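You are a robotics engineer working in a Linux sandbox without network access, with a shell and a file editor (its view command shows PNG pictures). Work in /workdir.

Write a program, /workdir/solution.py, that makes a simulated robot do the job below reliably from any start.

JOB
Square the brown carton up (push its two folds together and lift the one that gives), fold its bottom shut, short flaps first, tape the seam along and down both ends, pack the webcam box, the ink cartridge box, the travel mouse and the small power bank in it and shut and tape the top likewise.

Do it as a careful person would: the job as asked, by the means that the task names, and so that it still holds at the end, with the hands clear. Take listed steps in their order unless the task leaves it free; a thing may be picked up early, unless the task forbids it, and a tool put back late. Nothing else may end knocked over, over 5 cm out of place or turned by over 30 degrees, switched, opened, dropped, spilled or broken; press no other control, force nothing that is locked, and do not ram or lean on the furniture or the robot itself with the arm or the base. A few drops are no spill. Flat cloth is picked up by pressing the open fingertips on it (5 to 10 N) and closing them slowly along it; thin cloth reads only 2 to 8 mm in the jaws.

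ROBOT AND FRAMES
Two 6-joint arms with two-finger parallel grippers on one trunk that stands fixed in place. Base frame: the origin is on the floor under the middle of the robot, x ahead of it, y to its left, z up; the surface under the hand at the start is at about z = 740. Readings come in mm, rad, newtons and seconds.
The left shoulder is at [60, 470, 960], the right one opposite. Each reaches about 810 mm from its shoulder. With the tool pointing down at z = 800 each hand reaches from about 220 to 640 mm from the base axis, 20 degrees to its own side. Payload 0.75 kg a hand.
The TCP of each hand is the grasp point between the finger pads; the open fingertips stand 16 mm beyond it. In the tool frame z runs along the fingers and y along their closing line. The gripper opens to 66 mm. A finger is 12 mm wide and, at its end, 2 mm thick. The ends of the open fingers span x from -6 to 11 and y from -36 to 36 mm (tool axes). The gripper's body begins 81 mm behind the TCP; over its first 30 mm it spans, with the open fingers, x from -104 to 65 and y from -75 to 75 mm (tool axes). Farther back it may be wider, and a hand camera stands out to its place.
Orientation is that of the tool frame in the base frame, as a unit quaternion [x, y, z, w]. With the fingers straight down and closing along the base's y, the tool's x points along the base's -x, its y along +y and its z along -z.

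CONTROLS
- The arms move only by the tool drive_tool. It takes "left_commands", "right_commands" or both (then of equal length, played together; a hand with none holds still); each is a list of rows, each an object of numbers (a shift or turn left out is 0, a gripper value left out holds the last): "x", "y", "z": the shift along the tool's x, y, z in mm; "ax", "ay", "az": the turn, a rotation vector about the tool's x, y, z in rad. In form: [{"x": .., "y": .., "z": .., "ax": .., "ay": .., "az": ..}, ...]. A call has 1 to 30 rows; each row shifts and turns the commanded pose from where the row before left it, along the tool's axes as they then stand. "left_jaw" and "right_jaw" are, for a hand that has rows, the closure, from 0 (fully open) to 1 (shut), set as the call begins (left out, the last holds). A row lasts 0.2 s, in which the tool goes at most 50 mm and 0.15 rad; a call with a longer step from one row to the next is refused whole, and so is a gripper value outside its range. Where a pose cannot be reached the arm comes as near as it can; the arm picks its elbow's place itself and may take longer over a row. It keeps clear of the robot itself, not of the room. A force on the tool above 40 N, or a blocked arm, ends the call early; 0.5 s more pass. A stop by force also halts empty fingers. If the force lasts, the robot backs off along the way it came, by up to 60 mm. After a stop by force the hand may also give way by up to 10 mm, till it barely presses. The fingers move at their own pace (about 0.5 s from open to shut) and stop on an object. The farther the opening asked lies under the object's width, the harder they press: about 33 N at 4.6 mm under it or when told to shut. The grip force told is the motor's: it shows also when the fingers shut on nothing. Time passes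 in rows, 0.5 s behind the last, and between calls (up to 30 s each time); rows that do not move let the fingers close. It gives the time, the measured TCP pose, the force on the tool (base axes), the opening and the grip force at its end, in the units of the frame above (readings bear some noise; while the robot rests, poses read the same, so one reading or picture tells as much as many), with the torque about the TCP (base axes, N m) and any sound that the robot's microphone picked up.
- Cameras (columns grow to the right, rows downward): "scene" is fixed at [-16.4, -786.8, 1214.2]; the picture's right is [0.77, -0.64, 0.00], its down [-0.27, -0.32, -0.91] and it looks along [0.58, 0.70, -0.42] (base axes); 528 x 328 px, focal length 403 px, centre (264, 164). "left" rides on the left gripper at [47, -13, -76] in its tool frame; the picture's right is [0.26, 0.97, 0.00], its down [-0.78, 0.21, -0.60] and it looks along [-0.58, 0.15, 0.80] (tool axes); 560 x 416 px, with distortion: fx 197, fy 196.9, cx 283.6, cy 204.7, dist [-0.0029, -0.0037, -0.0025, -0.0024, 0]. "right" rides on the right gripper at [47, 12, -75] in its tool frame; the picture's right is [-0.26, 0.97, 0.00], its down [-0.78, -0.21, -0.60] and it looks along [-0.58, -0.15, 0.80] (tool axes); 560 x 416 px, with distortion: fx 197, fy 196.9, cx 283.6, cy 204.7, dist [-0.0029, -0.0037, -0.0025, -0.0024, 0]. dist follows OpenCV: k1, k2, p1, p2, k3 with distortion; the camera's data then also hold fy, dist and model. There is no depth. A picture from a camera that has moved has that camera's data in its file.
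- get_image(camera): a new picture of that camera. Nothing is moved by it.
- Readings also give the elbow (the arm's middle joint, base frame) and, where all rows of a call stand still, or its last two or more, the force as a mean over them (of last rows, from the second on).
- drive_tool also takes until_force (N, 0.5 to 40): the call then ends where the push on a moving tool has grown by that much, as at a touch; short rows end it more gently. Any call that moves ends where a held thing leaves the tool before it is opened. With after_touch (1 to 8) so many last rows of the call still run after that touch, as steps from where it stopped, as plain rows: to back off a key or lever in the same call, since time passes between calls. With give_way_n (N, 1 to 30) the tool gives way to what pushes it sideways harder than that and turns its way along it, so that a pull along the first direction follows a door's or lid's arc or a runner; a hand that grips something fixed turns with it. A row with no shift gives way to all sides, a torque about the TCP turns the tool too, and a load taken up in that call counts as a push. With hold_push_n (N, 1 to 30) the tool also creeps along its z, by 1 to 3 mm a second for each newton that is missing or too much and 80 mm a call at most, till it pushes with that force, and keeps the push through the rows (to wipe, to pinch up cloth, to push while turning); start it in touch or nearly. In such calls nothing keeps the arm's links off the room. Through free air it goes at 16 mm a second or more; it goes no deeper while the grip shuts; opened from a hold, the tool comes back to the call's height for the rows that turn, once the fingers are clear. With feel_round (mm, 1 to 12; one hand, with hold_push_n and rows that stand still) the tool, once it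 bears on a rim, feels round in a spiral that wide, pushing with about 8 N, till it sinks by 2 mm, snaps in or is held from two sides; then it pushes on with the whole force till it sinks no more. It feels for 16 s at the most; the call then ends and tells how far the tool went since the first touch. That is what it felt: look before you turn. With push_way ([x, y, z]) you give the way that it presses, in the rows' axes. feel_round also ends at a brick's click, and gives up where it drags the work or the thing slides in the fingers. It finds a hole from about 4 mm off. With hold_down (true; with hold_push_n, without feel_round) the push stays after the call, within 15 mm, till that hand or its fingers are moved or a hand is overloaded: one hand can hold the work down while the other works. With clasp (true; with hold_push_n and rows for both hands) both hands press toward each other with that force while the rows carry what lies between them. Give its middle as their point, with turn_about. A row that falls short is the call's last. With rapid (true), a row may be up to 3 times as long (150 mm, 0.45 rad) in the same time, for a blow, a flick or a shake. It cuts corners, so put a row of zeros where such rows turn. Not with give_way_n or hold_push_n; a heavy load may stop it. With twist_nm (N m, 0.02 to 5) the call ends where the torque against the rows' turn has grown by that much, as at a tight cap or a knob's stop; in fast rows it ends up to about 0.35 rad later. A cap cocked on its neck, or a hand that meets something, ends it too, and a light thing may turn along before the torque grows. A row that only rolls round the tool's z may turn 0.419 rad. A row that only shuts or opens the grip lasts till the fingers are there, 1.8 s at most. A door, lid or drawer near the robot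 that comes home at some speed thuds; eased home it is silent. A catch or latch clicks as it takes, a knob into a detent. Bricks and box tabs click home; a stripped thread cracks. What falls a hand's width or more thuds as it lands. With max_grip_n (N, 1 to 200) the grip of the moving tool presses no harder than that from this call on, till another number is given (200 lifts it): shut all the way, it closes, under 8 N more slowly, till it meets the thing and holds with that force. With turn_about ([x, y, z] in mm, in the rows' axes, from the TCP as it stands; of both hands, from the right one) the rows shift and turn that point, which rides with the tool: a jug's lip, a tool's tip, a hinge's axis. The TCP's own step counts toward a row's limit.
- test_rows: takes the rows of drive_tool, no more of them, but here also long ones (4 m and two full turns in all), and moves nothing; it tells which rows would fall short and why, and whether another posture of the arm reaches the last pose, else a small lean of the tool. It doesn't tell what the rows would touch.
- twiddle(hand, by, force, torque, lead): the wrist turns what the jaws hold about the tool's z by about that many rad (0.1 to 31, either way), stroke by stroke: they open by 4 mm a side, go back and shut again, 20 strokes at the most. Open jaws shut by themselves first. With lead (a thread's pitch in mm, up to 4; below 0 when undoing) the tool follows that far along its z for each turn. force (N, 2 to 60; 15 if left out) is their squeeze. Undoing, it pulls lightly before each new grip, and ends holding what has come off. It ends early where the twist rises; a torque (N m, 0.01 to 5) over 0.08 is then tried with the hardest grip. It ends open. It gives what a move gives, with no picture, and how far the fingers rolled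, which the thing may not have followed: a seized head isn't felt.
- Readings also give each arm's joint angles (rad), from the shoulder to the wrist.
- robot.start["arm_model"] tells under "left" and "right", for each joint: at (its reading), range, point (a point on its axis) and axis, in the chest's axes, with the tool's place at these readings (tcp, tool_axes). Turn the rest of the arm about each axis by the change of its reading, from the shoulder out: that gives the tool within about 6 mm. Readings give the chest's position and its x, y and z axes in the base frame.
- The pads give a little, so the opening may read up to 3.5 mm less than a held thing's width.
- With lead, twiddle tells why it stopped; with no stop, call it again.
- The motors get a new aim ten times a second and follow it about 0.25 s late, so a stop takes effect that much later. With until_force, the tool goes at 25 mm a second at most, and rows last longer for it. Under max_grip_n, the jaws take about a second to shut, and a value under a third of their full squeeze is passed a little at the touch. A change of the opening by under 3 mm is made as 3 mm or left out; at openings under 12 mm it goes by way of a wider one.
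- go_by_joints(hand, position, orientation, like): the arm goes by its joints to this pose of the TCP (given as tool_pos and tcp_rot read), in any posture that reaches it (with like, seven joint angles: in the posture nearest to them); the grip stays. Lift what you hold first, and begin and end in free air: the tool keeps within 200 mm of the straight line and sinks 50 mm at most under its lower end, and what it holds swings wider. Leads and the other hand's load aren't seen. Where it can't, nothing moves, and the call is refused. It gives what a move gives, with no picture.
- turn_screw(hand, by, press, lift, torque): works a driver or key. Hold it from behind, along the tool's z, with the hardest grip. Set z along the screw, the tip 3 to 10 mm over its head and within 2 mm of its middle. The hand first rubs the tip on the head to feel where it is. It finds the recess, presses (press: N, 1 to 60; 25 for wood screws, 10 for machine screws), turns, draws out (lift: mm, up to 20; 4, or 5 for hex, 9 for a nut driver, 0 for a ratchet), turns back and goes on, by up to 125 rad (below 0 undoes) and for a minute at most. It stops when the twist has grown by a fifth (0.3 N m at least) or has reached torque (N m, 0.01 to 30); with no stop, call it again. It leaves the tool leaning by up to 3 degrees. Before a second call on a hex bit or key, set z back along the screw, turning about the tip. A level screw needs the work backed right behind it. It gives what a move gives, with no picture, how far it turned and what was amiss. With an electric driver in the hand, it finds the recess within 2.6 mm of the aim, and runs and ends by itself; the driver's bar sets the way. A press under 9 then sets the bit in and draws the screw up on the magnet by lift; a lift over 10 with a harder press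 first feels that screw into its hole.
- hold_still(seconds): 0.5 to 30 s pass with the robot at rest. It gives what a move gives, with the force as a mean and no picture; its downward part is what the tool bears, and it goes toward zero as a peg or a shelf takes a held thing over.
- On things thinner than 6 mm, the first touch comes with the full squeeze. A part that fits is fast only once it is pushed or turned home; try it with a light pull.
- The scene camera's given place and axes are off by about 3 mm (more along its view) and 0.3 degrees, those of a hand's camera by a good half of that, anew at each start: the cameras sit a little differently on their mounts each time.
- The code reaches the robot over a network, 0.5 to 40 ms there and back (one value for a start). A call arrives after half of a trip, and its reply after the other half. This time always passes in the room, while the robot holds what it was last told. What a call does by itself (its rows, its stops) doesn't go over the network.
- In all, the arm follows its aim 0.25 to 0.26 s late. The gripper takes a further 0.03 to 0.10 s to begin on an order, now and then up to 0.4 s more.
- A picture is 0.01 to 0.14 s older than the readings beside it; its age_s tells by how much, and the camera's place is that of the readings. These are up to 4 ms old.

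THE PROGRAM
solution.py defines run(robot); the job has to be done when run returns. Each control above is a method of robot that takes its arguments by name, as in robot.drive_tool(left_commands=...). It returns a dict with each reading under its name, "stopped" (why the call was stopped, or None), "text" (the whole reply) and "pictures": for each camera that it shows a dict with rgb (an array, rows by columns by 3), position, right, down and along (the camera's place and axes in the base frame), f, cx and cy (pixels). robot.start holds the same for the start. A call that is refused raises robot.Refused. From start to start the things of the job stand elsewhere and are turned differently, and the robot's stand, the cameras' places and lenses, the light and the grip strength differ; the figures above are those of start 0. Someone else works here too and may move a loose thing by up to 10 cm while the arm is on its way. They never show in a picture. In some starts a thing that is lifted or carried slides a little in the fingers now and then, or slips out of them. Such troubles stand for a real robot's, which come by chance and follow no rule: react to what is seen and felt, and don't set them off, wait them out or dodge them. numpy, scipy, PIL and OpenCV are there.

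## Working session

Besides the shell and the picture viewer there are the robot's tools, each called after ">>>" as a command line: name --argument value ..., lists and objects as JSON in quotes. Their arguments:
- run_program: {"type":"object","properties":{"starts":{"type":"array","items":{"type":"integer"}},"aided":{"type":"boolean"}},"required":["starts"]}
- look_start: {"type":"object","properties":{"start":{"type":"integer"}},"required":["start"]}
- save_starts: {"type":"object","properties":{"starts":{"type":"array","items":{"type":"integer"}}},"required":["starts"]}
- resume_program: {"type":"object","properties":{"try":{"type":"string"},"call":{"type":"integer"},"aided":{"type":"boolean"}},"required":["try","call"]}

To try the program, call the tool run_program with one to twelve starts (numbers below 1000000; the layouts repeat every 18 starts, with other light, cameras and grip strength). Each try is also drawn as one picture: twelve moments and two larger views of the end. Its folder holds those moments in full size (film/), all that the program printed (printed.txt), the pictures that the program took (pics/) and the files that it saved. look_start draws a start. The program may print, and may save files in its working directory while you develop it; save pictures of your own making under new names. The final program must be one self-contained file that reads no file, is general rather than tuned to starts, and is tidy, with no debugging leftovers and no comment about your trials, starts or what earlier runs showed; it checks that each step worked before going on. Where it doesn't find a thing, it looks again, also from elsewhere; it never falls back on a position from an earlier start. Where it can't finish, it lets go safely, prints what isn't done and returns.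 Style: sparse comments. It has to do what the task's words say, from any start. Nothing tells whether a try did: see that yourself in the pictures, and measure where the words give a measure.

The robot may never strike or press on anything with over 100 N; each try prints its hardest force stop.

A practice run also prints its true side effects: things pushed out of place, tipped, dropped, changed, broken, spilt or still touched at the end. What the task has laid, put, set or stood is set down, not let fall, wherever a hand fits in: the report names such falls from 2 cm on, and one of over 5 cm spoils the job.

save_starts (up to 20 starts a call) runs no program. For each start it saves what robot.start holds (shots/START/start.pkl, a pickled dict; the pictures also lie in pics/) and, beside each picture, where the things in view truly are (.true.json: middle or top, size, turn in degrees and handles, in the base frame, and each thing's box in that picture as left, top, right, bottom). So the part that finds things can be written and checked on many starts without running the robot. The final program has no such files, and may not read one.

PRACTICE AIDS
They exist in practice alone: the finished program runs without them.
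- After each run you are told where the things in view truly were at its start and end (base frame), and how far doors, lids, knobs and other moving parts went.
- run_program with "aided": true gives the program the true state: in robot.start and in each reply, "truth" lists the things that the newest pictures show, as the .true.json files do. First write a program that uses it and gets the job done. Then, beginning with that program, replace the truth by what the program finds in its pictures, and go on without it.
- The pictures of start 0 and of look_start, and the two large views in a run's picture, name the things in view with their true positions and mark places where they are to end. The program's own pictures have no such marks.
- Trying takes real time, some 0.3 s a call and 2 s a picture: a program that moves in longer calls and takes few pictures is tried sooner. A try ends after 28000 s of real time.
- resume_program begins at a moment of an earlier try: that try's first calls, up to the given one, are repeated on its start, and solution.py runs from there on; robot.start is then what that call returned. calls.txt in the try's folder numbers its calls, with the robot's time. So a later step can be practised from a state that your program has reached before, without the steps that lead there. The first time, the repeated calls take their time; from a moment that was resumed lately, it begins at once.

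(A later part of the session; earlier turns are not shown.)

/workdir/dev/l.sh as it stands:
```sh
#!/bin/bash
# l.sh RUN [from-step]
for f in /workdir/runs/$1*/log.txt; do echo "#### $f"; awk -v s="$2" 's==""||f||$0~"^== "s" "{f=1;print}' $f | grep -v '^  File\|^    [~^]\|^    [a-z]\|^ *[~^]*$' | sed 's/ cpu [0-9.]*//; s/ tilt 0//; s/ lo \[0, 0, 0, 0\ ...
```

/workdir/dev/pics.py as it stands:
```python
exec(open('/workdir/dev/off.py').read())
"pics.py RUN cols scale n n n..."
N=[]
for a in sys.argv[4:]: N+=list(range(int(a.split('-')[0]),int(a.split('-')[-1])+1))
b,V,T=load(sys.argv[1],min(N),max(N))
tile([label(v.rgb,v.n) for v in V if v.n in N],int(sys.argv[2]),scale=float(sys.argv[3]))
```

```bash
cd /workdir; export OMP_NUM_THREADS=1 OPENBLAS_NUM_THREADS=1; dev/l.sh 082_start68 pack | head -80 | cut -c1-170; python dev/pics.py '082_start68' 3 0.8 584-589 646-648
```

```text
#### /workdir/runs/082_start68/log.txt

== pack call 467 clock 630.1 real 1067
 471 632s locate q 0.43 [376.2 -19.1 792.4] yaw -31.9 sh 90 up [0,0,0,0] lo [90,90,90,90]  err [ 4.9 -2. ] 0.2
 473 636s item ink ca 140 ([429.0,297.0],152) ('err',[5.0,-1.0],0,0)
 475 637s item ink ca 140 ([429.0,297.0],152) ('err',[5.0,-1.0],0,0)
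 480 642s still True q 0.75 [ 4.5 -1.1]
 491 659s item ink ca 140 ([430.0,266.0],1) ('err',[5.0,-2.0],0,0)
 496 665s still True q 0.77 [ 4.7 -2. ]
 508 691s packed ink ca True ([-15.0,-15.0,25.0],1)
 512 694s locate q 0.43 [376.3 -19.7 792.4] yaw -31.8 sh 90 up [0,0,0,0] lo [90,90,90,90]  err [ 5. -2.6] 0.3
 514 697s item webcam 140 ([572.0,158.0],-65) ('err',[3.0,-1.0],0,0)
 516 698s item webcam 140 ([572.0,157.0],-65) ('err',[3.0,-2.0],0,0)
 521 704s still True q 0.70 [ 3. -1.8]
 534 728s packed webcam True ([51.0,-21.0,30.0],2)
 538 731s locate q 0.40 [376.7 -21.1 792.4] yaw -32.2 sh 90 up [0,0,0,0] lo [90,90,90,90]  err [ 4.2 -2. ] -0.1
 540 734s item travel 140 ([309.0,338.0],-118) ('err',[3.0,-1.0],0,0)
 542 736s item travel 140 ([309.0,338.0],-119) ('err',[3.0,-1.0],-1,0)
 547 743s still True q 0.83 [ 3.4 -0.6]
 560 767s packed travel True ([52.0,-22.0,71.0],2)
 564 769s locate q 0.40 [376.7 -21. 792.4] yaw -31.7 sh 90 up [0,0,0,0] lo [90,90,90,90]  err [ 4.2 -1.8] 0.4
 566 773s item small 140 ([539.0,302.0],-90) ('err',[4.0,-2.0],0,0)
 568 774s item small 140 ([539.0,301.0],-89) ('err',[4.0,-3.0],1,0)
 573 781s still True q 0.64 [ 4. -2.9]
 585 804s packed small True ([-16.0,-17.0,60.0],1)
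== close2 call 585 clock 803.7 real 1254
 589 806s flaps q 0.44 [377. -20.1 792.4] yaw -31.7 sh 90 up [0,0,2,-3] lo [90,90,90,90]  err [ 4.5 -0.9] 0.3 sh 88 [-0. -0. 1. 0.]
 589 806s flaps q 0.45 [377.3 -20.6 792.4] yaw -31.9 sh 90 up [-1,-1,2,-3] lo [90,90,90,90]  err [ 4.8 -1.5] 0.1 sh 88 [-0. -0. 1. 0.]
 599 824s locate q 0.44 [361.9 -56.1 792.4] yaw -27.5 sh 90 up [-1,-1,2,-3] lo [90,90,90,90]  err [ 4.6 -1.7] 0.2
 b 605 box [-5 -1] -0 sh88 l0 2>2 m2,3 r54  err r1 2>7 m1,4 r52
 b 607 box [-4 -1] -1 sh88 l0 11>11 m1,2 r53  err r1 11>16 m-2,6 r47
 b 609 box [-4 -2] -1 sh88 l0 11>12 m-0,3 r53  err r1 11>15 m-1,4 r50
 b 611 box [-4 -3] -0 sh88 l0 21>21 m1,1 r54  err r1 21>18 m6,-1 r53
 b 613 box [-4 -3] -0 sh88 l0 32>33 m-1,-0 r54  err r1 32>35 m-0,-1 r51
 b 615 box [-4 -3] -0 sh88 l0 45>46 m0,-3 r54  err r1 45>50 m-3,-3 r49
 b 617 box [-4 -3] -0 sh88 l0 59>59 m1,-5 r55  err r1 59>63 m-2,-4 r48
 b 619 box [-4 -3] -0 sh88 l0 74>76 m-1,-2 r53  err r1 74>75 m-0,-4 r48
 b 621 box [-4 -3] -0 sh88 l0 89>93 m-2,-0 r52  err r1 89>85 m4,-0 r44
 b 623 box [-4 -3] -0 sh88 l0 109>108 m2,1 r52  err r1 90>90 m1,-0 r44
 b 625 box [-4 -6] 1 sh88 l0 129>109 m17,5 r52  err r1 90>93 m-2,0 r44
 b 627 box [-4 -6] 1 sh88 l0 129>110 m17,3 r53  err r1 90>93 m-2,0 r44
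 b 629 box [-4 -6] 1 sh88 l0 129>110 m17,3 r53  err r1 90>94 m-2,0 r44
 b 631 box [-4 -6] 1 sh88 l0 144>110 m27,10 r53  err r1 90>95 m-3,0 r44
 b 633 box [-4 -6] 1 sh88 l0 144>110 m27,10 r53  err r1 90>95 m-3,-0 r45
 b 635 box [-4 -6] 1 sh88 l0 144>111 m27,9 r53  err r1 90>94 m-2,-0 r45
 635 848s SETBACK a flap is caught @ shut:1831 close:1514 close_packed:1487 fold_short_flaps:1431 bend:1419
 648 867s flaps q 0.36 [356.1 -57.6 792.4] yaw -28.7 sh 90 up [-1,-1,2,-3] lo [90,90,90,90]  err [ 5.2 -1.9] -0.3 sh 88 [65. 55. -1. 0.]
 648 867s flaps q 0.45 [355.8 -57.1 792.4] yaw -28.6 sh 90 up [60,134,2,-3] lo [90,90,90,90]
 BAD err [ 4.9 -1.3 -2.4] -0.1 true [350.9 -55.8 794.8] yaw -28.4 tilt 2 sh 88 up [65,55,-1,0] lo [90,90,88,88]
 !! 651 875.8 stopped in row 3 (right hand): the force on the tool passed its limit at 45 N (the reading []
 651 876s SETBACK stopped in row 3 (right hand): the force on the tool passed its limit at 45 N (t @ shut:1831 close:1514 close_packed:1487 fold_short_flaps:1431 bend:140
 664 894s flaps q 0.45 [355.5 -57.6 792.4] yaw -29.0 sh 90 up [60,134,1,-3] lo [90,90,90,90]  err [ 4.9 -1.5] 0.0 sh 88 [65. 56. -1. 0.]
 664 894s flaps q 0.46 [355.3 -57.6 792.4] yaw -28.9 sh 90 up [62,118,1,-3] lo [90,90,90,90]
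 BAD err [ 4.7 -1.5 -2.2] 0.2 true [350.6 -56.1 794.6] yaw -29.1 tilt 2 sh 88 up [65,56,-1,0] lo [90,90,88,88]
 b 670 box [-7 -2] -0 sh88 l0 65>65 m2,-5 r70  err r1 90>97 m-6,2 r50
 b 672 box [-7 -2] -0 sh88 l0 74>76 m0,-1 r65  err r1 90>97 m-6,-2 r52
 b 674 box [-7 -2] -0 sh88 l0 84>86 m-1,0 r62  err r1 90>96 m-6,-9 r57
 b 676 box [-7 -2] -0 sh88 l0 84>87 m-2,0 r62  err r1 90>96 m-6,-10 r58
 b 678 box [-7 -2] -0 sh88 l0 84>87 m-2,1 r62  err r1 90>94 m-4,-10 r57
 b 680 box [-7 -2] -0 sh88 l0 95>98 m-3,1 r59  err r1 90>91 m-0,-8 r53
 b 682 box [-7 -2] -0 sh88 l0 95>98 m-3,1 r59  err r1 90>92 m-2,-7 r53
 b 684 box [-7 -2] -0 sh88 l0 95>97 m-1,1 r60  err r1 90>93 m-2,-5 r51
 b 686 box [-7 -2] -0 sh88 l0 108>107 m1,-1 r59  err r1 90>94 m-2,-6 r49
 b 688 box [-7 -2] -0 sh88 l0 122>118 m2,1 r55  err r1 90>94 m-2,-5 r45
 b 690 box [-7 -2] -0 sh88 l0 137>136 m-1,2 r53  err r1 90>94 m-3,-4 r45
 b 692 box [-7 -2] -0 sh88 l0 152>150 m-1,2 r52  err r1 90>94 m-3,-4 r45
 b 694 box [-7 -2] -0 sh88 l0 153>150 m-0,1 r52  err r1 90>94 m-3,-4 r45
 !! 695 917.3 stopped in row 6 (right hand): the force on the tool passed its limit at 51 N (the reading []
 695 917s SETBACK stopped in row 6 (right hand): the force on the tool passed its limit at 51 N (t @ shut:1831 close:1514 close_packed:1487 fold_short_flaps:1431 bend:142
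end call 698 clock 917.3 real 1429
```

View /workdir/v/a.png

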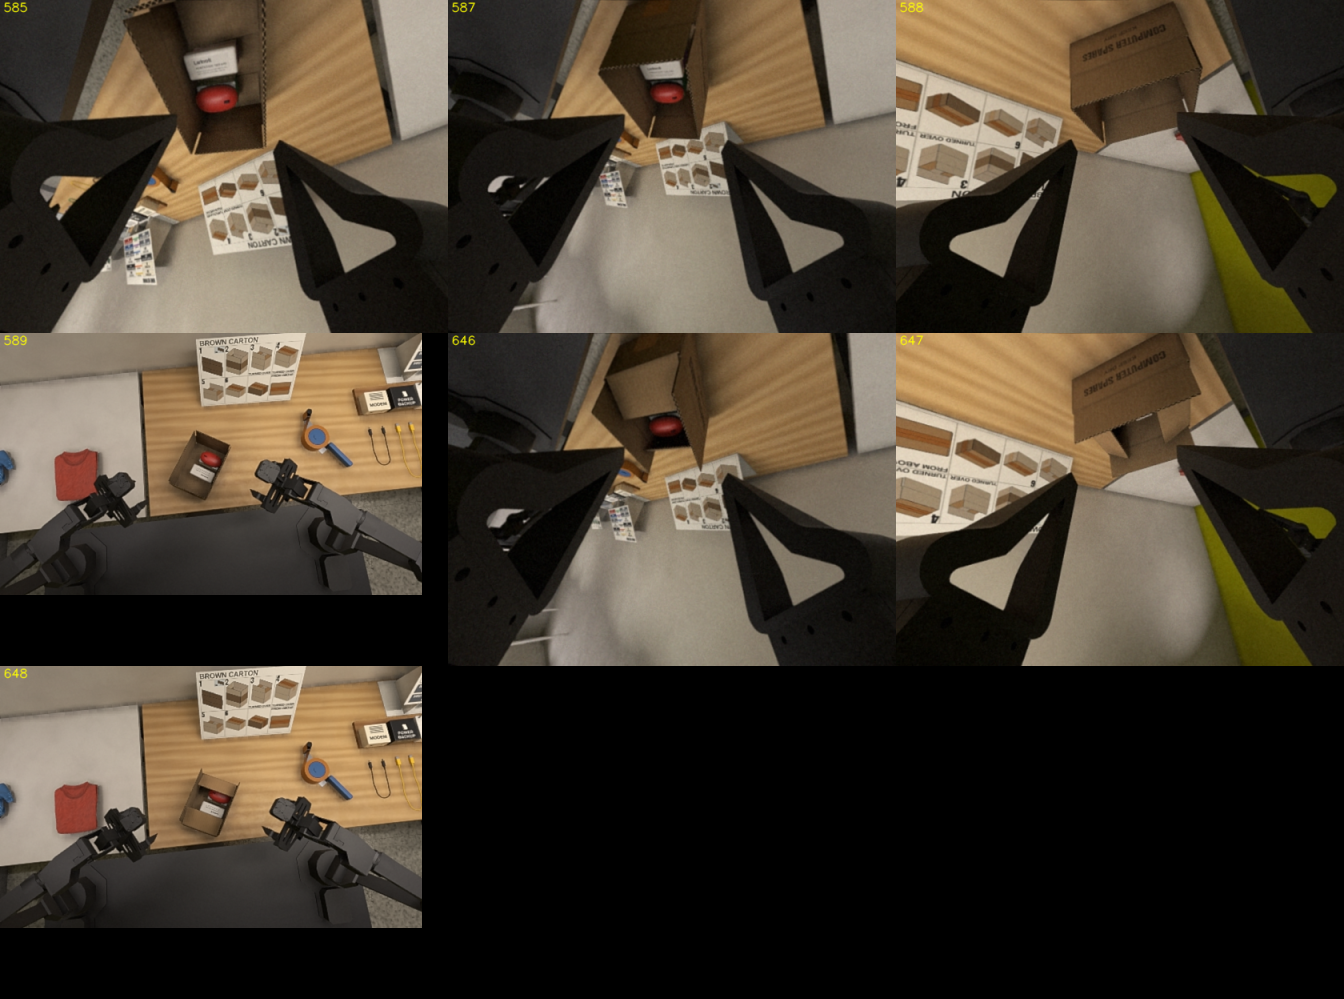

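```bash
cd /workdir; for r in 080 081 082; do for f in runs/${r}_*/log.txt; do echo -n "$(basename $(dirname $f)) "; grep -h 'packed ' $f | sed 's/.*packed //; s/True//; s/ cpu.*//; s/ca //; s/\.0//g; s/  */ /g; s/, /,/g' | tr '\n' ' '; echo; done; done; cat src/p2_body.py; ls runs/082_start68; tail -5 runs/082_start68/calls.txt | cut -c1-300
```

```text
080_start55 ink ([-16,-15,26],0) webcam ([64,-22,30],0) travel ([54,-21,72],0) small ([-12,-21,61],0) 
080_start57 
080_start58 ink ([-14,-23,26],0) webcam ([51,-20,30],0) travel ([53,-24,72],0) small ([-11,-21,61],0) 
080_start60 
080_start62 ink ([-17,-17,26],0) webcam ([50,-24,30],0) travel ([53,-20,72],0) small ([-14,-21,61],0) 
080_start64 ink ([-16,-20,26],0) webcam ([56,-27,30],0) travel ([52,-23,72],0) small ([-14,-20,61],0) 
080_start66 ink ([-14,-16,26],0) webcam ([53,-22,30],0) travel ([54,-20,72],0) small ([-12,-17,61],0) 
080_start69 ink ([-13,-26,26],0) webcam ([57,-20,30],0) travel ([57,-20,72],0) small ([-9,-19,61],0) 
081_start66 
082_start55 ink ([-17,-14,26],0) webcam ([52,-21,30],0) travel ([52,-21,72],0) small ([-11,-20,61],0) 
082_start56 ink ([-16,-20,26],0) webcam ([50,-25,30],0) travel ([56,-23,72],0) 
082_start57 ink ([-17,-17,26],0) webcam ([53,-24,30],0) travel ([60,-21,72],0) small ([-11,-15,61],0) 
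082_start60 ink ([-13,-23,26],0) webcam ([55,-26,30],0) travel ([61,-26,72],0) small ([-8,-25,61],0) 
082_start61 ink ([-15,-22,26],0) webcam ([49,-25,30],0) travel ([54,-23,72],0) small ([-14,-25,61],0) 
082_start63 ink ([-11,-14,26],0) webcam ([53,-16,30],0) travel ([51,-17,72],0) small ([-9,-16,61],0) 
082_start65 ink ([-17,-19,26],0) webcam ([54,-28,30],0) travel ([55,-23,72],0) small ([-13,-21,61],0) 
082_start66 ink ([-12,-16,26],0) webcam ([57,-24,30],0) travel ([57,-25,72],0) small ([-11,-17,61],0) 
082_start68 ink ([-15,-15,25],1) webcam ([51,-21,30],2) travel ([52,-22,71],2) small ([-16,-17,60],1) 
082_start69 ink ([-12,-26,26],0) webcam ([52,-16,30],0) travel ([47,-19,72],0) small ([-11,-20,61],0) 
082_start70 ink ([-17,-18,26],0) webcam ([50,-20,30],0) travel ([53,-20,72],0) small ([-16,-18,61],0) 
082_start71 ink ([-16,-20,26],0) webcam ([53,-22,30],0) travel ([52,-25,72],0) small ([-14,-24,61],0) 


# ---------------------------------------------------------------- moving

class Body:
    """Drives the arms to true poses and takes pictures."""

    SAG = vec(0, 0, 5)

    def __init__(self, robot):
        self.robot = robot
        self.reply = robot.start
        self.arms = {hand: Arm(hand) for hand in HANDS}
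        self.scene_mount = np.zeros(6)
        self.gains = {camera: np.ones(3) for camera in HANDS + ('scene',)}
        self.aim = {hand: self.reading(hand) for hand in HANDS}
        self.goal = dict(self.aim)
        self.bias = {hand: (np.zeros(3), np.zeros(3)) for hand in HANDS}
        self.load = {hand: np.zeros((0, 3)) for hand in HANDS}
        self.obstacles = []
        self.heard = ''

    def reading(self, hand):
        return vec(*self.reply[hand + '_tool_pos']), Rotation.from_quat(self.reply[hand + '_tcp_rot']).as_matrix()

    def joints(self, hand):
        return np.degrees(self.reply[hand + '_joint angles'])[[0, 1, 3, 4, 5, 6]]

    def opening(self, hand):
        return self.reply[hand + '_opening']

    def pose(self, hand):
        arm = self.arms[hand]
        return arm.carry(self.reading(hand), self.joints(hand), arm.offsets)

    def command_for(self, hand, pose):
        arm = self.arms[hand]
        position, rotation = arm.carry(pose, arm.solve(pose), -arm.offsets)
        return arm.within_reach((position + self.bias[hand][0], rot(self.bias[hand][1]) @ rotation))

    def play(self, tracks, rest=0, **options):
        """Sends the hands along lists of commanded poses, one row for each."""
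        rows = {}
        for hand, track in tracks.items():
            steps = [np.r_[a[1].T @ (b[0] - a[0]), np.radians(a[1].T @ turn_between(a[1], b[1]))]
                     for a, b in zip([self.aim[hand]] + track, track)] + [np.zeros(6)] * rest
            rows[hand] = [dict(zip(('x', 'y', 'z', 'ax', 'ay', 'az'), map(float, step))) for step in steps]
        for first in range(0, max(map(len, rows.values())), 30):
            self.reply = self.robot.drive_tool(**{hand + '_commands': rows[hand][first:first + 30] for hand in rows},
                                               **options)
            self.heard += ' '.join(line for line in self.reply['text'].splitlines() if 'heard' in line)
            if self.reply['stopped'] or 'out of reach' in self.reply['text']:
                for hand in tracks:
                    self.aim[hand], self.goal[hand] = self.reading(hand), self.pose(hand)
                raise Setback(self.reply['stopped'] or 'a pose was out of reach')
            self.aim.update({hand: track[:first + 30][-1] for hand, track in tracks.items() if track})

    def go(self, step=30, rest=0, **ways):
        """Moves hands along straight lines through poses; further arguments go to the drive."""
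        paths = {hand: ways.pop(hand) for hand in HANDS if hand in ways}
        paths = {hand: path if isinstance(path, list) else [path] for hand, path in paths.items()}
        tracks = {hand: [self.aim[hand]] for hand in paths}
        for poses in zip(*paths.values()):
            legs = {hand: (tracks[hand][-1], self.command_for(hand, pose)) for hand, pose in zip(paths, poses)}
            count = max(max(norm(b[0] - a[0]) / step, norm(turn_between(a[1], b[1])) / 7) for a, b in legs.values())
            done = 0
            while done < 0.9999:
                share = min(1 / np.ceil(count + 1e-6), 1 - done)
                for _ in range(4):
                    ahead = {hand: blend(*legs[hand], done + share) for hand in legs}
                    swing = max(np.abs(wrap(self.arms[hand].solve(ahead[hand])
                                            - self.arms[hand].solve(tracks[hand][-1]))).max() for hand in legs)
                    if swing < 11:
                        break
                    share /= 2
                else:
                    share *= 2
                done += share
                for hand in legs:
                    tracks[hand].append(ahead[hand])
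        self.play({hand: track[1:] for hand, track in tracks.items()}, rest, **ways)
        self.goal.update({hand: path[-1] for hand, path in paths.items()})

    def settle(self, *hands, within=2.5):
        """Takes up what the soft joints leave of the way."""
        for _ in range(2):
            off = []
            for hand in hands:
                (position, rotation), goal = self.pose(hand), self.goal[hand]
                if within < norm(goal[0] - position) < 45:
                    shift, turn = self.bias[hand]
                    self.bias[hand] = shift + goal[0] - position, turn + turn_between(rotation, goal[1])
                    off.append(hand)
            if off:
                self.go(rest=1, **{hand: self.goal[hand] for hand in off})

    def lift(self, height, *hands):
        self.go(step=25, **{hand: moved(self.pose(hand), height * EZ) for hand in hands})

    def clearance(self, hand, pose):
        points = placed(np.r_[HAND_POINTS, self.load[hand]], pose)
        return min(points[:, 2].min() - TABLE - 55, room(points, self.obstacles))

    def swing(self, hand, pose):
        """A way by the joints, arched as far as it takes to keep clear."""
        arm = self.arms[hand]
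        start, end = arm.solve(self.aim[hand]), arm.solve(self.command_for(hand, pose))
        if not arm.allows(end):
            raise Setback('a pose is out of reach')
        shares = np.linspace(0, 1, 25)[:, None]
        needed = min(35, *(self.clearance(hand, arm.pose(q)) - 2 for q in (start, end)))
        best = None
        for arch in (0, 6, 12, 20, 30):
            way = start + shares * (end - start) - arch * np.sin(np.pi * shares) ** 0.7 * vec(0, 1, 0, 0, 0, 0)
            gap = min(self.clearance(hand, arm.pose(q)) for q in way)
            if best is None or gap > best[0]:
                best = gap, way
            if gap >= needed:
                break
        return best[1]

    def travel(self, step=38, rest=2, **ways):
        """Takes hands through free air to poses."""
        poses = {hand: ways.pop(hand) for hand in HANDS if hand in ways}
        routes, count = {}, 1
        for hand, pose in poses.items():
            self.bias[hand] = self.SAG, np.zeros(3)
            way = self.swing(hand, pose)
            stops = [self.arms[hand].pose(q) for q in way]
            costs = np.cumsum([0] + [max(norm(b[0] - a[0]) / step, norm(turn_between(a[1], b[1])) / 7.5,
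                                         np.abs(change).max() / 10, 1e-6)
                                     for a, b, change in zip(stops, stops[1:], np.diff(way, axis=0))])
            routes[hand] = way, costs / costs[-1]
            count = max(count, int(costs[-1]) + 2)
        shares = np.linspace(0, 1, count + 1)[1:]
        self.play({hand: [self.arms[hand].pose(vec(*(np.interp(share, costs, joint) for joint in way.T)))
                          for share in shares] for hand, (way, costs) in routes.items()}, rest, **ways)
        self.goal.update(poses)

    def grip(self, hand, width, force=200):
        for _ in range(2):
            with suppress(Setback):
                return self.play({hand: []}, 6 if width == 0 else 3, max_grip_n=force, **{hand + '_jaw': 1 - width / 66})

    def wait(self, seconds):
        self.reply = self.robot.hold_still(seconds=seconds)

    def look(self, *cameras):
        return [View(self, camera, self.robot.get_image(camera=camera)['pictures'][camera]) for camera in cameras]
calls.txt
ck_clear.txt
ck_close.txt
ck_close2.txt
ck_pack.txt
ck_seal.txt
ck_square.txt
ck_stand.txt
ck_stand2.txt
ck_survey.txt
ck_tip.txt
data.pkl
film
film.png
log.txt
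pics
printed.txt
solution.py
694 915.6 s get_image
695 917.3 s drive_tool
696 917.3 s get_image
697 917.4 s get_image
698 917.4 s get_imagegrep: runs/081_*/log.txt: No such file or directory
```

```bash
cd /workdir; sed -n 640,951p src/p5_steps.py
```

```text
        self.see_flaps(views, [2, 3])
        if max(self.carton.upper[2:]) < 40:
            self.see_flaps(views, [0, 1])

    def close(self):
        """Ends with the left hand holding the long flaps down."""
        self.recentre(20 if self.carton.lower[0] or min(self.carton.upper[:2]) > 75 else 65)
        if self.carton.shut:
            self.travel(left=self.straddling(90, 70), left_jaw=0)
            self.body.settle('left')
            self.body.go(left=self.straddling(90, -22), step=15, rest=1)
        elif self.carton.lower[0]:
            self.close_packed()
        else:
            self.close_empty()


class Taping(Workplace):
    """Works the tape gun, which hangs from the right hand."""

    GRASP, PINCH = vec(46, 0, -1), vec(35, 0, -2)
    CANT = 2
    WALL, RIDE = 124, 12

    def in_hand(self, pivot):
        """The gun's pose in the hand once it has swung down about the pinch."""
        rotation = rot(EY, -pivot) @ np.diag(vec(1, -1, -1))
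        return -rotation @ self.PINCH, rotation

    def grip_on_gun(self):
        point, yaw = placed(self.GRASP, self.gun), heading(self.gun[1][:, 0])
        poses = [(point, tool(yaw + 180 + skew)) for skew in (0, 3, -3, 6, -6, 9, -9, 12, -12, 15, -15)]
        return min(poses, key=lambda pose: max(171, abs(self.right.solve(self.body.command_for('right', pose))[5])))

    def see_gun(self):
        self.travel(right=self.right.gaze(placed(vec(90, 0, 0), self.gun), 330, 8), right_jaw=0)
        gun = find_gun(self.body.look(*CAMERAS), self.plan)
        if gun is None:
            raise Setback('the tape gun is not found')
        self.gun = gun

    def take_gun(self, force=24):
        """Lifts it in a grip light enough for it to swing down, then grips it hard."""
        body = self.body
        self.see_gun()
        for _ in range(3):
            self.travel(right=moved(self.grip_on_gun(), 100 * EZ))
            body.go(right=moved(self.grip_on_gun(), 55 * EZ), rest=1)
            body.settle('right')
            gun, quality = fit(body.look('right', 'scene'), GUN, self.gun, np.diag(vec(12, 12, 6, 0, 0, 5))[[0, 1, 2, 5]])
            if quality > 0.3:
                self.gun = gun
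                break
            body.lift(100, 'right')
            self.see_gun()
        grip = self.grip_on_gun()
        body.go(right=moved(grip, 35 * EZ), step=12, rest=1)
        body.settle('right', within=1.5)
        body.go(right=grip, step=10, rest=1)
        body.settle('right')
        body.grip('right', 0, force)
        if body.opening('right') < 10:
            raise Setback('the tape gun is not in the hand')
        self.held, self.gun_home = self.in_hand(44), self.gun_home or self.gun
        body.load['right'] = placed(GUN_POINTS, self.held)
        body.go(right=moved(grip, 200 * EZ), step=16, rest=2)
        body.grip('right', 0)
        body.go(right=moved(grip, 250 * EZ), step=20)
        self.travel(right=ASIDE['right'])

    def see_gun_in_hand(self, views, span):
        """The gun's pose in the hand, where it turns about the pinch and may slide a little, or None."""
        hand, pinch = self.body.pose('right'), inverse(self.held)[0]
        shape = [Lump(lump.points - pinch) for lump in GUN]
        pivots = (self.pivot_of(self.held) + np.arange(-span, span + 1, 4)).clip(0, 68)
        gun = max((joined(hand, (np.zeros(3), self.in_hand(pivot)[1])) for pivot in pivots),
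                  key=lambda pose: support(views, shape, pose, grain=6)[0][0])
        screens = [Lump(placed(lump.points, joined(inverse(gun), self.carton.pose))) for lump in self.carton.shape()]
        freedom = (np.kron(np.eye(2), gun[1].T) * vec(4, 0, 3, 0, 5, 0)[:, None])[::2]
        gun, quality = fit(views, shape, gun, freedom, screens)
        return joined(inverse(hand), (placed(-pinch, gun), gun[1])) if quality > 0.25 else None

    @staticmethod
    def pivot_of(held):
        return heading(placed(ROLLER, held)[[0, 2]])

    def follow(self, view):
        """Follows the carton's small shifts in the scene camera, as the hands' cameras are too near."""
        seen, quality = (self.sighted or self.carton).fitted([view], 16, 8)
        if quality > 0.35:
            if self.sighted:
                self.carton = replace(self.carton, pose=joined(seen.pose, joined(inverse(self.sighted.pose), self.carton.pose)))
            self.sighted = seen

    def sight(self, span=12):
        if self.body.opening('right') < 10:
            raise Setback('the tape gun has slipped out')
        views = self.body.look('left', 'scene')
        self.follow(views[-1])
        seen = self.see_gun_in_hand(views, span)
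        self.held = seen or self.held
        return seen

    def fetch_gun(self):
        for force in (24, 19, 22):
            self.take_gun(force)
            self.travel(right=self.roller_at(120, 60, 4))
            if self.sight(44) and self.pivot_of(self.held) > 28:
                return
            self.return_gun()
        raise Setback('the tape gun does not hang right')

    def cant_at(self, x):
        return np.interp(x, (110, 124), (self.CANT, 0))

    def roller_at(self, x, z, lean, push=(0, 0)):
        """The hand's pose with the roller over the seam, the handle leaning ahead, and pushing so."""
        along, across, _ = self.carton.pose[1].T
        point, force = self.carton.rim(x, 0, z), push[0] * along + push[1] * EZ
        gun = on(point, rot(across, -lean) @ np.c_[-EZ, along, -across] @ rot(EY, self.cant_at(x)), ROLLER)
        pose = self.right.bearing(joined(gun, inverse(self.held)), force, point)
        return moved(pose, -0.4 * (push[0] <= 0) * ((placed(ROLLER, joined(pose, self.held)) - point) @ across) * across)

    def roller(self):
        """Where the roller is, measured from the middle of the upper rim."""
        point = placed(ROLLER, joined(self.body.pose('right'), self.held))
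        return placed(point, inverse(self.carton.pose)) - 50.5 * EZ

    def steer(self, cant, gain=0.6):
        """Brings the roller back toward the seam and its axle back to level."""
        hand, across = self.body.pose('right'), self.carton.pose[1][:, 1]
        gun = joined(hand, self.held)
        righting = gain * (cant - np.degrees(np.arcsin(gun[1][:, 0] @ across))) * np.cross(gun[1][:, 0], across)
        lever = placed(ROLLER, gun) - hand[0]
        shift, turn = self.body.bias['right']
        self.body.bias['right'] = (shift + lever - rot(righting) @ lever - gain * np.clip(self.roller()[1], -8, 8) * across,
                                   turn + righting)

    def roll(self, *stages, step=12):
        """Leads the roller on, and tells whether tape has run out."""
        body = self.body
        body.heard = ''
        body.go(right=[self.roller_at(*stage) for stage in stages], step=step, rest=1)
        self.steer(self.cant_at(stages[-1][0]))
        return 'rip' in body.heard

    def hover(self, *stages):
        """Brings the roller to a place off the carton, truly in line with the seam."""
        self.body.go(right=[self.roller_at(*stage) for stage in stages], step=22, rest=1)
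        self.body.settle('right')

    def lean_for(self, x, heights, leans):
        """The first of the leans that the arm reaches there, clear of the robot's deck and of what stands behind."""
        backdrop = KDTree(np.r_[self.backdrop, [vec(9999, 0, 0)] * 6])

        def margin(pose):
            points = placed(np.r_[HAND_POINTS, placed(GUN_POINTS, self.held)], pose)
            return min(self.right.ease(pose) + 5, pose[0][2] - 903, backdrop.query(points, 6)[0][:, -1].min() - 32)

        return max(leans, key=lambda lean: min(0, *(margin(self.roller_at(x, z, lean)) for z in heights)))

    def tries(self):
        """Counts the tries at getting the tape to take; the later ones are made a little to either side."""
        for again, shift in enumerate((0, 0, 7, -14)):
            self.carton = replace(self.carton, pose=moved(self.carton.pose, shift * self.carton.pose[1][:, 1]))
            yield again
        raise Setback('the tape does not take')

    def tape_far_end(self):
        """A push across the handle pries the fingers, so it starts light and grows as the roller climbs to the top."""
        depth = -35 if self.carton.lower[0] else -48
        lean = self.lean_for(143, (10, depth - 8), range(-30, 7, 4))
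        self.hover((140, 32, lean / 2))
        for again in self.tries():
            force = 5 + 1.5 * again
            self.hover((143, self.roller()[2] + 6, lean), (144, 10, lean))
            self.sight()
            self.hover((142, depth, lean))
            climb = ((-18, 1), (0, 2), (20 - lean / 4, 3))
            if self.roll((self.WALL, depth, lean, (-force, 0))) and any(
                    [self.roll((self.WALL, z, lean, (-force - more, 0))) for z, more in climb]):
                return self.hover((118, 32, lean / 2), (98, 30, 0))

    def over_carton(self, x, y, z, turn=50):
        return on(self.carton.rim(x, y, z), tool(self.carton.yaw - turn, 38, -90))

    def roll_seam(self, start, goal):
        """Rolls along the top. The roller is set down afresh where it has strayed or no tape has run."""
        for again in self.tries():
            self.sight()
            x, y, z = self.roller()
            if again or z > 21 or abs(y) > 5:
                if z < 21:
                    self.hover((x, 30, 0))
                    self.sight()
                self.hover((start, 29, 0))
                self.roll((start - 5, self.RIDE, 0, (0, -15)))
            if self.roll((goal, self.RIDE, 0, (0, -15))):
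                return

    def tape_top(self):
        """Once the tape holds the flaps, the left hand makes way."""
        self.roll_seam(97, 25)
        above = moved(self.body.pose('left'), 45 * EZ)
        self.body.go(left=[above, moved(above, 130 * self.carton.pose[1][:, 1]), self.over_carton(-50, 160, 100, 65)])
        self.roll_seam(40, -39)
        self.roll_seam(-24, -100)
        self.roll((max(-126, -100 - (self.roller()[0] + 105)), self.RIDE, 0, (0, -15)))

    def sight_and_hold(self):
        """The left hand looks back at the gun, then holds the carton on the seam, where the push cannot turn it."""
        body = self.body
        body.go(left=on(vec(*self.carton.rim(-100, 45)[:2], 1025), tool(self.carton.yaw - 96, 22)), left_jaw=1, rest=1)
        self.sight()
        body.go(left=[self.over_carton(0, 50, 60), self.over_carton(0, 3, 20)], rest=1)
        body.settle('left')
        body.go(left=self.left.bearing(self.over_carton(0, 3, 0), -15 * EZ, self.carton.rim(0, 3)), step=8, rest=1)
        self.follow(*body.look('scene'))

    def tape_near_end(self):
        body, lean = self.body, self.lean_for(-self.WALL, (-50,), range(80, 55, -4))
        force, depth = np.interp(lean, (60, 80), (5, 10)), np.interp(lean, (60, 80), (-40, -56))

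        def press(*heights, more=0):
            self.hover((-141, heights[0], lean))
            laid = [self.roll((-self.WALL, z, lean, (force + more, 0))) for z in heights]
            self.hover((-143, heights[-1], lean))
            return any(laid)

        self.hover((-104, 32, 0), (-130, 30, 30), (-143, 8, lean))
        for again in self.tries():
            self.sight_and_hold()
            if press(-14, (depth - 14) / 2, more=1.5 * again):
                break
            self.hover((-143, 8, lean))
            body.go(left=self.over_carton(0, 50, 60))
        press(-30, depth, more=1)
        body.go(right=[self.roller_at(*stage) for stage in ((-155, -32, 55), (-175, 0, 25), (-160, 80, 0))], step=22)
        body.go(left=[self.over_carton(0, 10, 50), self.over_carton(30, 150, 120)])
        body.go(right=self.roller_at(-20, 95, 0))

    def lowering(self, skew, lean):
        """The hand's way in laying the gun down, roller first, so that it swings back to level."""
        yaw, pitch = heading(self.gun_home[1][:, 0]) + skew, self.pivot_of(self.held) - lean
        roller = placed(vec(100, 0, -3), self.gun_home) + 140 * toward(yaw)
        stages = [(pitch, 80), (pitch, 35)] + [(angle, 0) for angle in np.linspace(pitch, 0, 5)] + [(0, 100)]
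        return [(roller + (208 * sin(angle) + height) * EZ - 208 * cos(angle) * toward(yaw), tool(yaw, lean, 180))
                for angle, height in stages]

    def return_gun(self):
        body = self.body

        def merit(way):
            twist = np.ptp([self.right.solve(pose)[5] for pose in way])
            return min(-10, 90 - twist, *map(self.right.ease, way))

        way = max((self.lowering(skew, lean) for skew in sorted(range(-20, 21, 4), key=abs) for lean in (12, 0, 24)),
                  key=merit)
        self.travel(right=ASIDE['right'])
        self.travel(right=way[0])
        body.go(right=way[1], rest=1)
        body.settle('right')
        body.go(right=way[2:-1], step=15, rest=1)
        body.grip('right', 66)
        body.load['right'] = np.zeros((0, 3))
        self.held, self.gun = None, self.gun_home
        body.go(right=way[-1])

    def seal(self):
        """Up the far end, along the seam and down the near end, in one strip."""
        _, right, scene = self.watch('right')
        self.carton, self.sighted = replace(self.carton, upper=(90,) * 4), None
        self.locate([right, scene], shift=14, turn=7)
        self.follow(scene)
        self.fetch_gun()
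        self.tape_far_end()
        self.tape_top()
        self.tape_near_end()
        self.return_gun()

    def tape_length(self, views, start, way, normal):
        """How far tape, which is redder than card, runs unbroken from a point of the seam."""
        carton, steps = self.carton, np.arange(8, 216, 4)
        points = carton.rim(*start) + (steps[:, None, None] * way + np.outer((-12, 0, 12, -52, -38, 38, 52), EY)) @ carton.pose[1].T
        covered = np.zeros(len(steps), bool)
        for view in views:
            if unit(view.position - points[0, 1]) @ carton.pose[1] @ normal > 0.15:
                tone = view.read(view.shades(), points) @ vec(1, -1, 0)
                covered |= ((np.median(tone[:, :3], axis=1) - np.median(tone[:, 3:], axis=1) > 0.05)
                            & (view.read(view.clear, points).min(axis=1) > 0.99))
        return 4 + 4 * int(np.argmin(np.r_[covered, False]))

    def tape_cover(self, views):
        self.locate(views, shift=20, turn=7)
        return [self.tape_length(views, *face) for face in (((113, 0, 0), -EZ, EX), ((108, 0, 3), -EX, EZ),
                                                            ((-113, 0, 0), -EZ, -EX))]

    def is_taped(self):
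        carton = self.carton
        self.travel(left=self.left.gaze(carton.rim(-90, 0, -10), 380, 35),
                    right=self.right.gaze(carton.rim(111, 0, -20), 270, 45, carton.yaw + 125))
        far, top, near = self.tape_cover(self.body.look(*CAMERAS))
        self.watch('right')
        return top >= 204 and min(far, near) >= 36

    def tidy_gun(self):
        self.see_gun()
        shift = placed(vec(100, 0, 0), self.gun) - placed(vec(100, 0, 0), self.gun_home)
        if norm(shift) < 35 and norm(turn_between(self.gun[1], self.gun_home[1])) < 25:
            return True
        self.take_gun()
        self.return_gun()
```

```bash
cd /workdir; sed -n '1425p;1405p' runs/082_start68/solution.py; dev/l.sh 082_start68 square | grep -v '^ b ' | head -24 | cut -c1-230;  dev/l.sh 082_start63 square | grep -v '^ b ' | head -12 | cut -c1-230; grep -h '!!' runs/08*/log.txt runs/07[5-9]*/log.txt | cut -c1-140 | sed 's/^ *!! [0-9]* [0-9.]* //' | sort | uniq -c | sort -rn | head -30
```

```text
        body.settle(*jobs)
            body.go(step=12, rest=1, **pressing)
#### /workdir/runs/082_start68/log.txt

== square call 120 clock 199.5 real 460
 124 203s shear q 0.49 [ 307.3 -203.2 746.3] yaw -91.4 sh 2 up [0,0,0,0]  err [5.3 0.3] -0.3 sh 2 [0. 0. 0. 0.]
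 !! 127 209.8 stopped in row 3 (right hand): the force on the tool passed its limit at 40 N (the reading []
 127 210s SETBACK stopped in row 3 (right hand): the force on the tool passed its limit at 40 N (t @ square_up:1306 drag:1232
 140 230s shear q 0.38 [ 317.2 -190.5 751.5] yaw -92.3 sh 6 up [0,0,0,0]  err [2. 2.5] -1.7 sh 2 [0. 0. 0. 0.]
 148 243s locate q 0.51 [ 384.4 -104.7 746.3] yaw -84.4 sh 2 up [0,0,0,0]  err [ 3.5 -0.4] -0.2
 156 253s locate q 0.53 [381.9 -98.5 746.3] yaw -89.1 sh 2 up [0,0,0,0]  err [ 3.7 -0.5] 0.1
 !! 160 261.8 stopped in row 5 (right hand): the force on the tool passed its limit at 40 N (the reading []
 160 262s SETBACK stopped in row 5 (right hand): the force on the tool passed its limit at 40 N (t @ square_up:1307 pop:1255
 173 282s shear q 0.53 [383.5 -87.1 746.3] yaw -89.4 sh 2 up [0,0,0,0]  err [ 5.7 -1.1] -0.5 sh 2 [-0. 0. 0. 0.]
 202 317s shear q 0.55 [385.4 2.1 818.7] yaw -89.9 sh 90 up [0,0,0,0]  err [ 5.4 -0.9] -1.1 sh 90 [-0. -0. 0. 0.]
 214 340s shear q 0.52 [387.3 -53.5 817.1] yaw -88.5 sh 78 up [0,0,0,0]
 BAD err [ 3.3 9.7 -1.5] -0.1 true [384. -63.3 818.5] yaw -88.5 sh 86 up [0,0,0,0]
== stand call 214 clock 340.1 real 656
 218 343s locate q 0.51 [387.1 -56.3 817.1] yaw -88.8 sh 78 up [0,0,0,0]  err [3. 7.] -0.3
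 232 364s locate q 0.10 [382.6 -81.3 866.5] yaw -32.1 sh 96 up [0,0,0,0]  err [1.9 1.1] -0.6
== close call 232 clock 363.7 real 686
 236 366s shear q 0.47 [382.6 -81.3 866.5] yaw -32.1 sh 96 up [0,0,0,0]  err [1.9 0.9] -0.7 sh 98 [ 0. -0. -1. 0.]
 236 366s flaps q 0.46 [382.7 -81.3 866.5] yaw -32.1 sh 96 up [0,0,-1,-1]  err [2. 0.8] -0.7 sh 98 [ 0. -0. -1. 0.]
 236 366s flaps q 0.46 [382.8 -80.8 866.5] yaw -31.9 sh 96 up [0,-1,-1,-1]  err [2. 1.4] -0.5 sh 98 [ 0. -0. -1. 0.]
 269 398s shear q 0.45 [381.5 -79.3 866.5] yaw -31.3 sh 93 up [90,90,-1,-1]  err [ 3.5 -0.3] -0.6 sh 93 [98. 99. -1. -1.]
 269 398s flaps q 0.45 [381.3 -79.3 866.5] yaw -31.2 sh 93 up [90,90,-1,-1]  err [ 3.4 -0.3] -0.5 sh 93 [98. 99. -1. -1.]
#### /workdir/runs/082_start63/log.txt

== square call 137 clock 231.4 real 470
 141 235s shear q 0.53 [ 451.4 -187. 746.3] yaw -84.0 sh 2 up [0,0,0,0]  err [-2.1 2.2] -0.2 sh 2 [0. 0. 0. 0.]
 149 249s locate q 0.55 [ 388.5 -104.3 746.3] yaw -90.1 sh 2 up [0,0,0,0]  err [-2.2 2.7] -0.1
 !! 153 257.4 stopped in row 5 (right hand): the force on the tool passed its limit at 40 N (the reading []
 153 257s SETBACK stopped in row 5 (right hand): the force on the tool passed its limit at 40 N (t @ square_up:1307 pop:1255
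 166 278s shear q 0.54 [388.8 -96.6 746.3] yaw -90.4 sh 2 up [0,0,0,0]  err [-1.7 2.4] -0.3 sh 2 [ 0. -0. 0. 0.]
 184 302s shear q 0.63 [391.3 -12. 818.7] yaw -93.1 sh 90 up [0,0,0,0]  err [-2.3 -1.5] 0.1 sh 89 [ 0. -0. 0. 0.]
 196 326s shear q 0.58 [389.7 -53. 818.4] yaw -92.2 sh 85 up [0,0,0,0]  err [-2.5 1.8] -0.0 sh 85 [ 0. -0. 0. 0.]
== stand call 196 clock 326.2 real 603
 200 329s locate q 0.58 [389.9 -51.4 818.4] yaw -92.4 sh 85 up [0,0,0,0]  err [-2.3 3.4] -0.2
     87  ['heard: snap']
     34  ['heard: rip, rip']
     14  ['heard: snap, rip']
     14  ['heard: rip, snap, rip']
      8  ['right hand out of reach, approached as far as the arm can: row 1 (row 1: the arm would meet the othe']
      4  ['right hand out of reach, approached as far as the arm can: row 1 (row 1: joint 6 at its end (1 is at']
      4  ["left hand out of reach, approached as far as the arm can: row 1 (row 1: the arm can't take that pose"]
      3 stopped in row 6 (left hand): the held thing left the tool; the commanded pose is now the  []
      3  ['heard: rip, snap']
      2 stopped in row 7 (left hand): the held thing left the tool; the commanded pose is now the  []
      2 stopped in row 5 (right hand): the force on the tool passed its limit at 40 N (the reading []
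      2  ['right hand out of reach, approached as far as the arm can: row 1 (row 1: joint 2 at its end (1 is at']
      2  ['left hand out of reach, approached as far as the arm can: row 1 (row 1: joint 2 at its end (1 is at ']
      2  ['heard: rip, snap, rip, snap, rip']
      2  ['heard: rip, rip, snap, rip']
      1 stopped in row 8 (left hand): the force on the tool passed its limit at 40 N (the readings []
      1 stopped in row 6 (right hand): the held thing left the tool; the commanded pose is now the []
      1 stopped in row 6 (right hand): the force on the tool passed its limit at 51 N (the reading []
      1 stopped in row 5 (left hand): the held thing left the tool; the commanded pose is now the  []
      1 stopped in row 3 (right hand): the force on the tool passed its limit at 45 N (the reading []
      1 stopped in row 3 (right hand): the force on the tool passed its limit at 40 N (the reading []
      1 stopped in row 19 (right hand): the held thing left the tool; the commanded pose is now th []
      1 stopped in row 10 (right hand): the held thing left the tool; the commanded pose is now th []
      1 stopped in row 10 (right hand): the arm was blocked; the commanded pose is now the measure []
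      1  ['right hand out of reach, approached as far as the arm can: row 7 (row 7: joint 6 at its end (1 is at']
      1  ['right hand out of reach, approached as far as the arm can: row 4 (row 4: joint 6 at its end (1 is at', 'heard: rip']
      1  ['right hand out of reach, approached as far as the arm can: row 3 (row 3: the arm would meet the othe']
      1  ['right hand out of reach, approached as far as the arm can: row 2 (row 2: joint 6 at its end (1 is at']
      1  ['right hand out of reach, approached as far as the arm can: row 15 (row 15: the arm would meet the ot']
      1  ['right hand out of reach, approached as far as the arm can: row 11 (row 11: joint 6 at its end (1 is ', 'heard: rip, rip'
```

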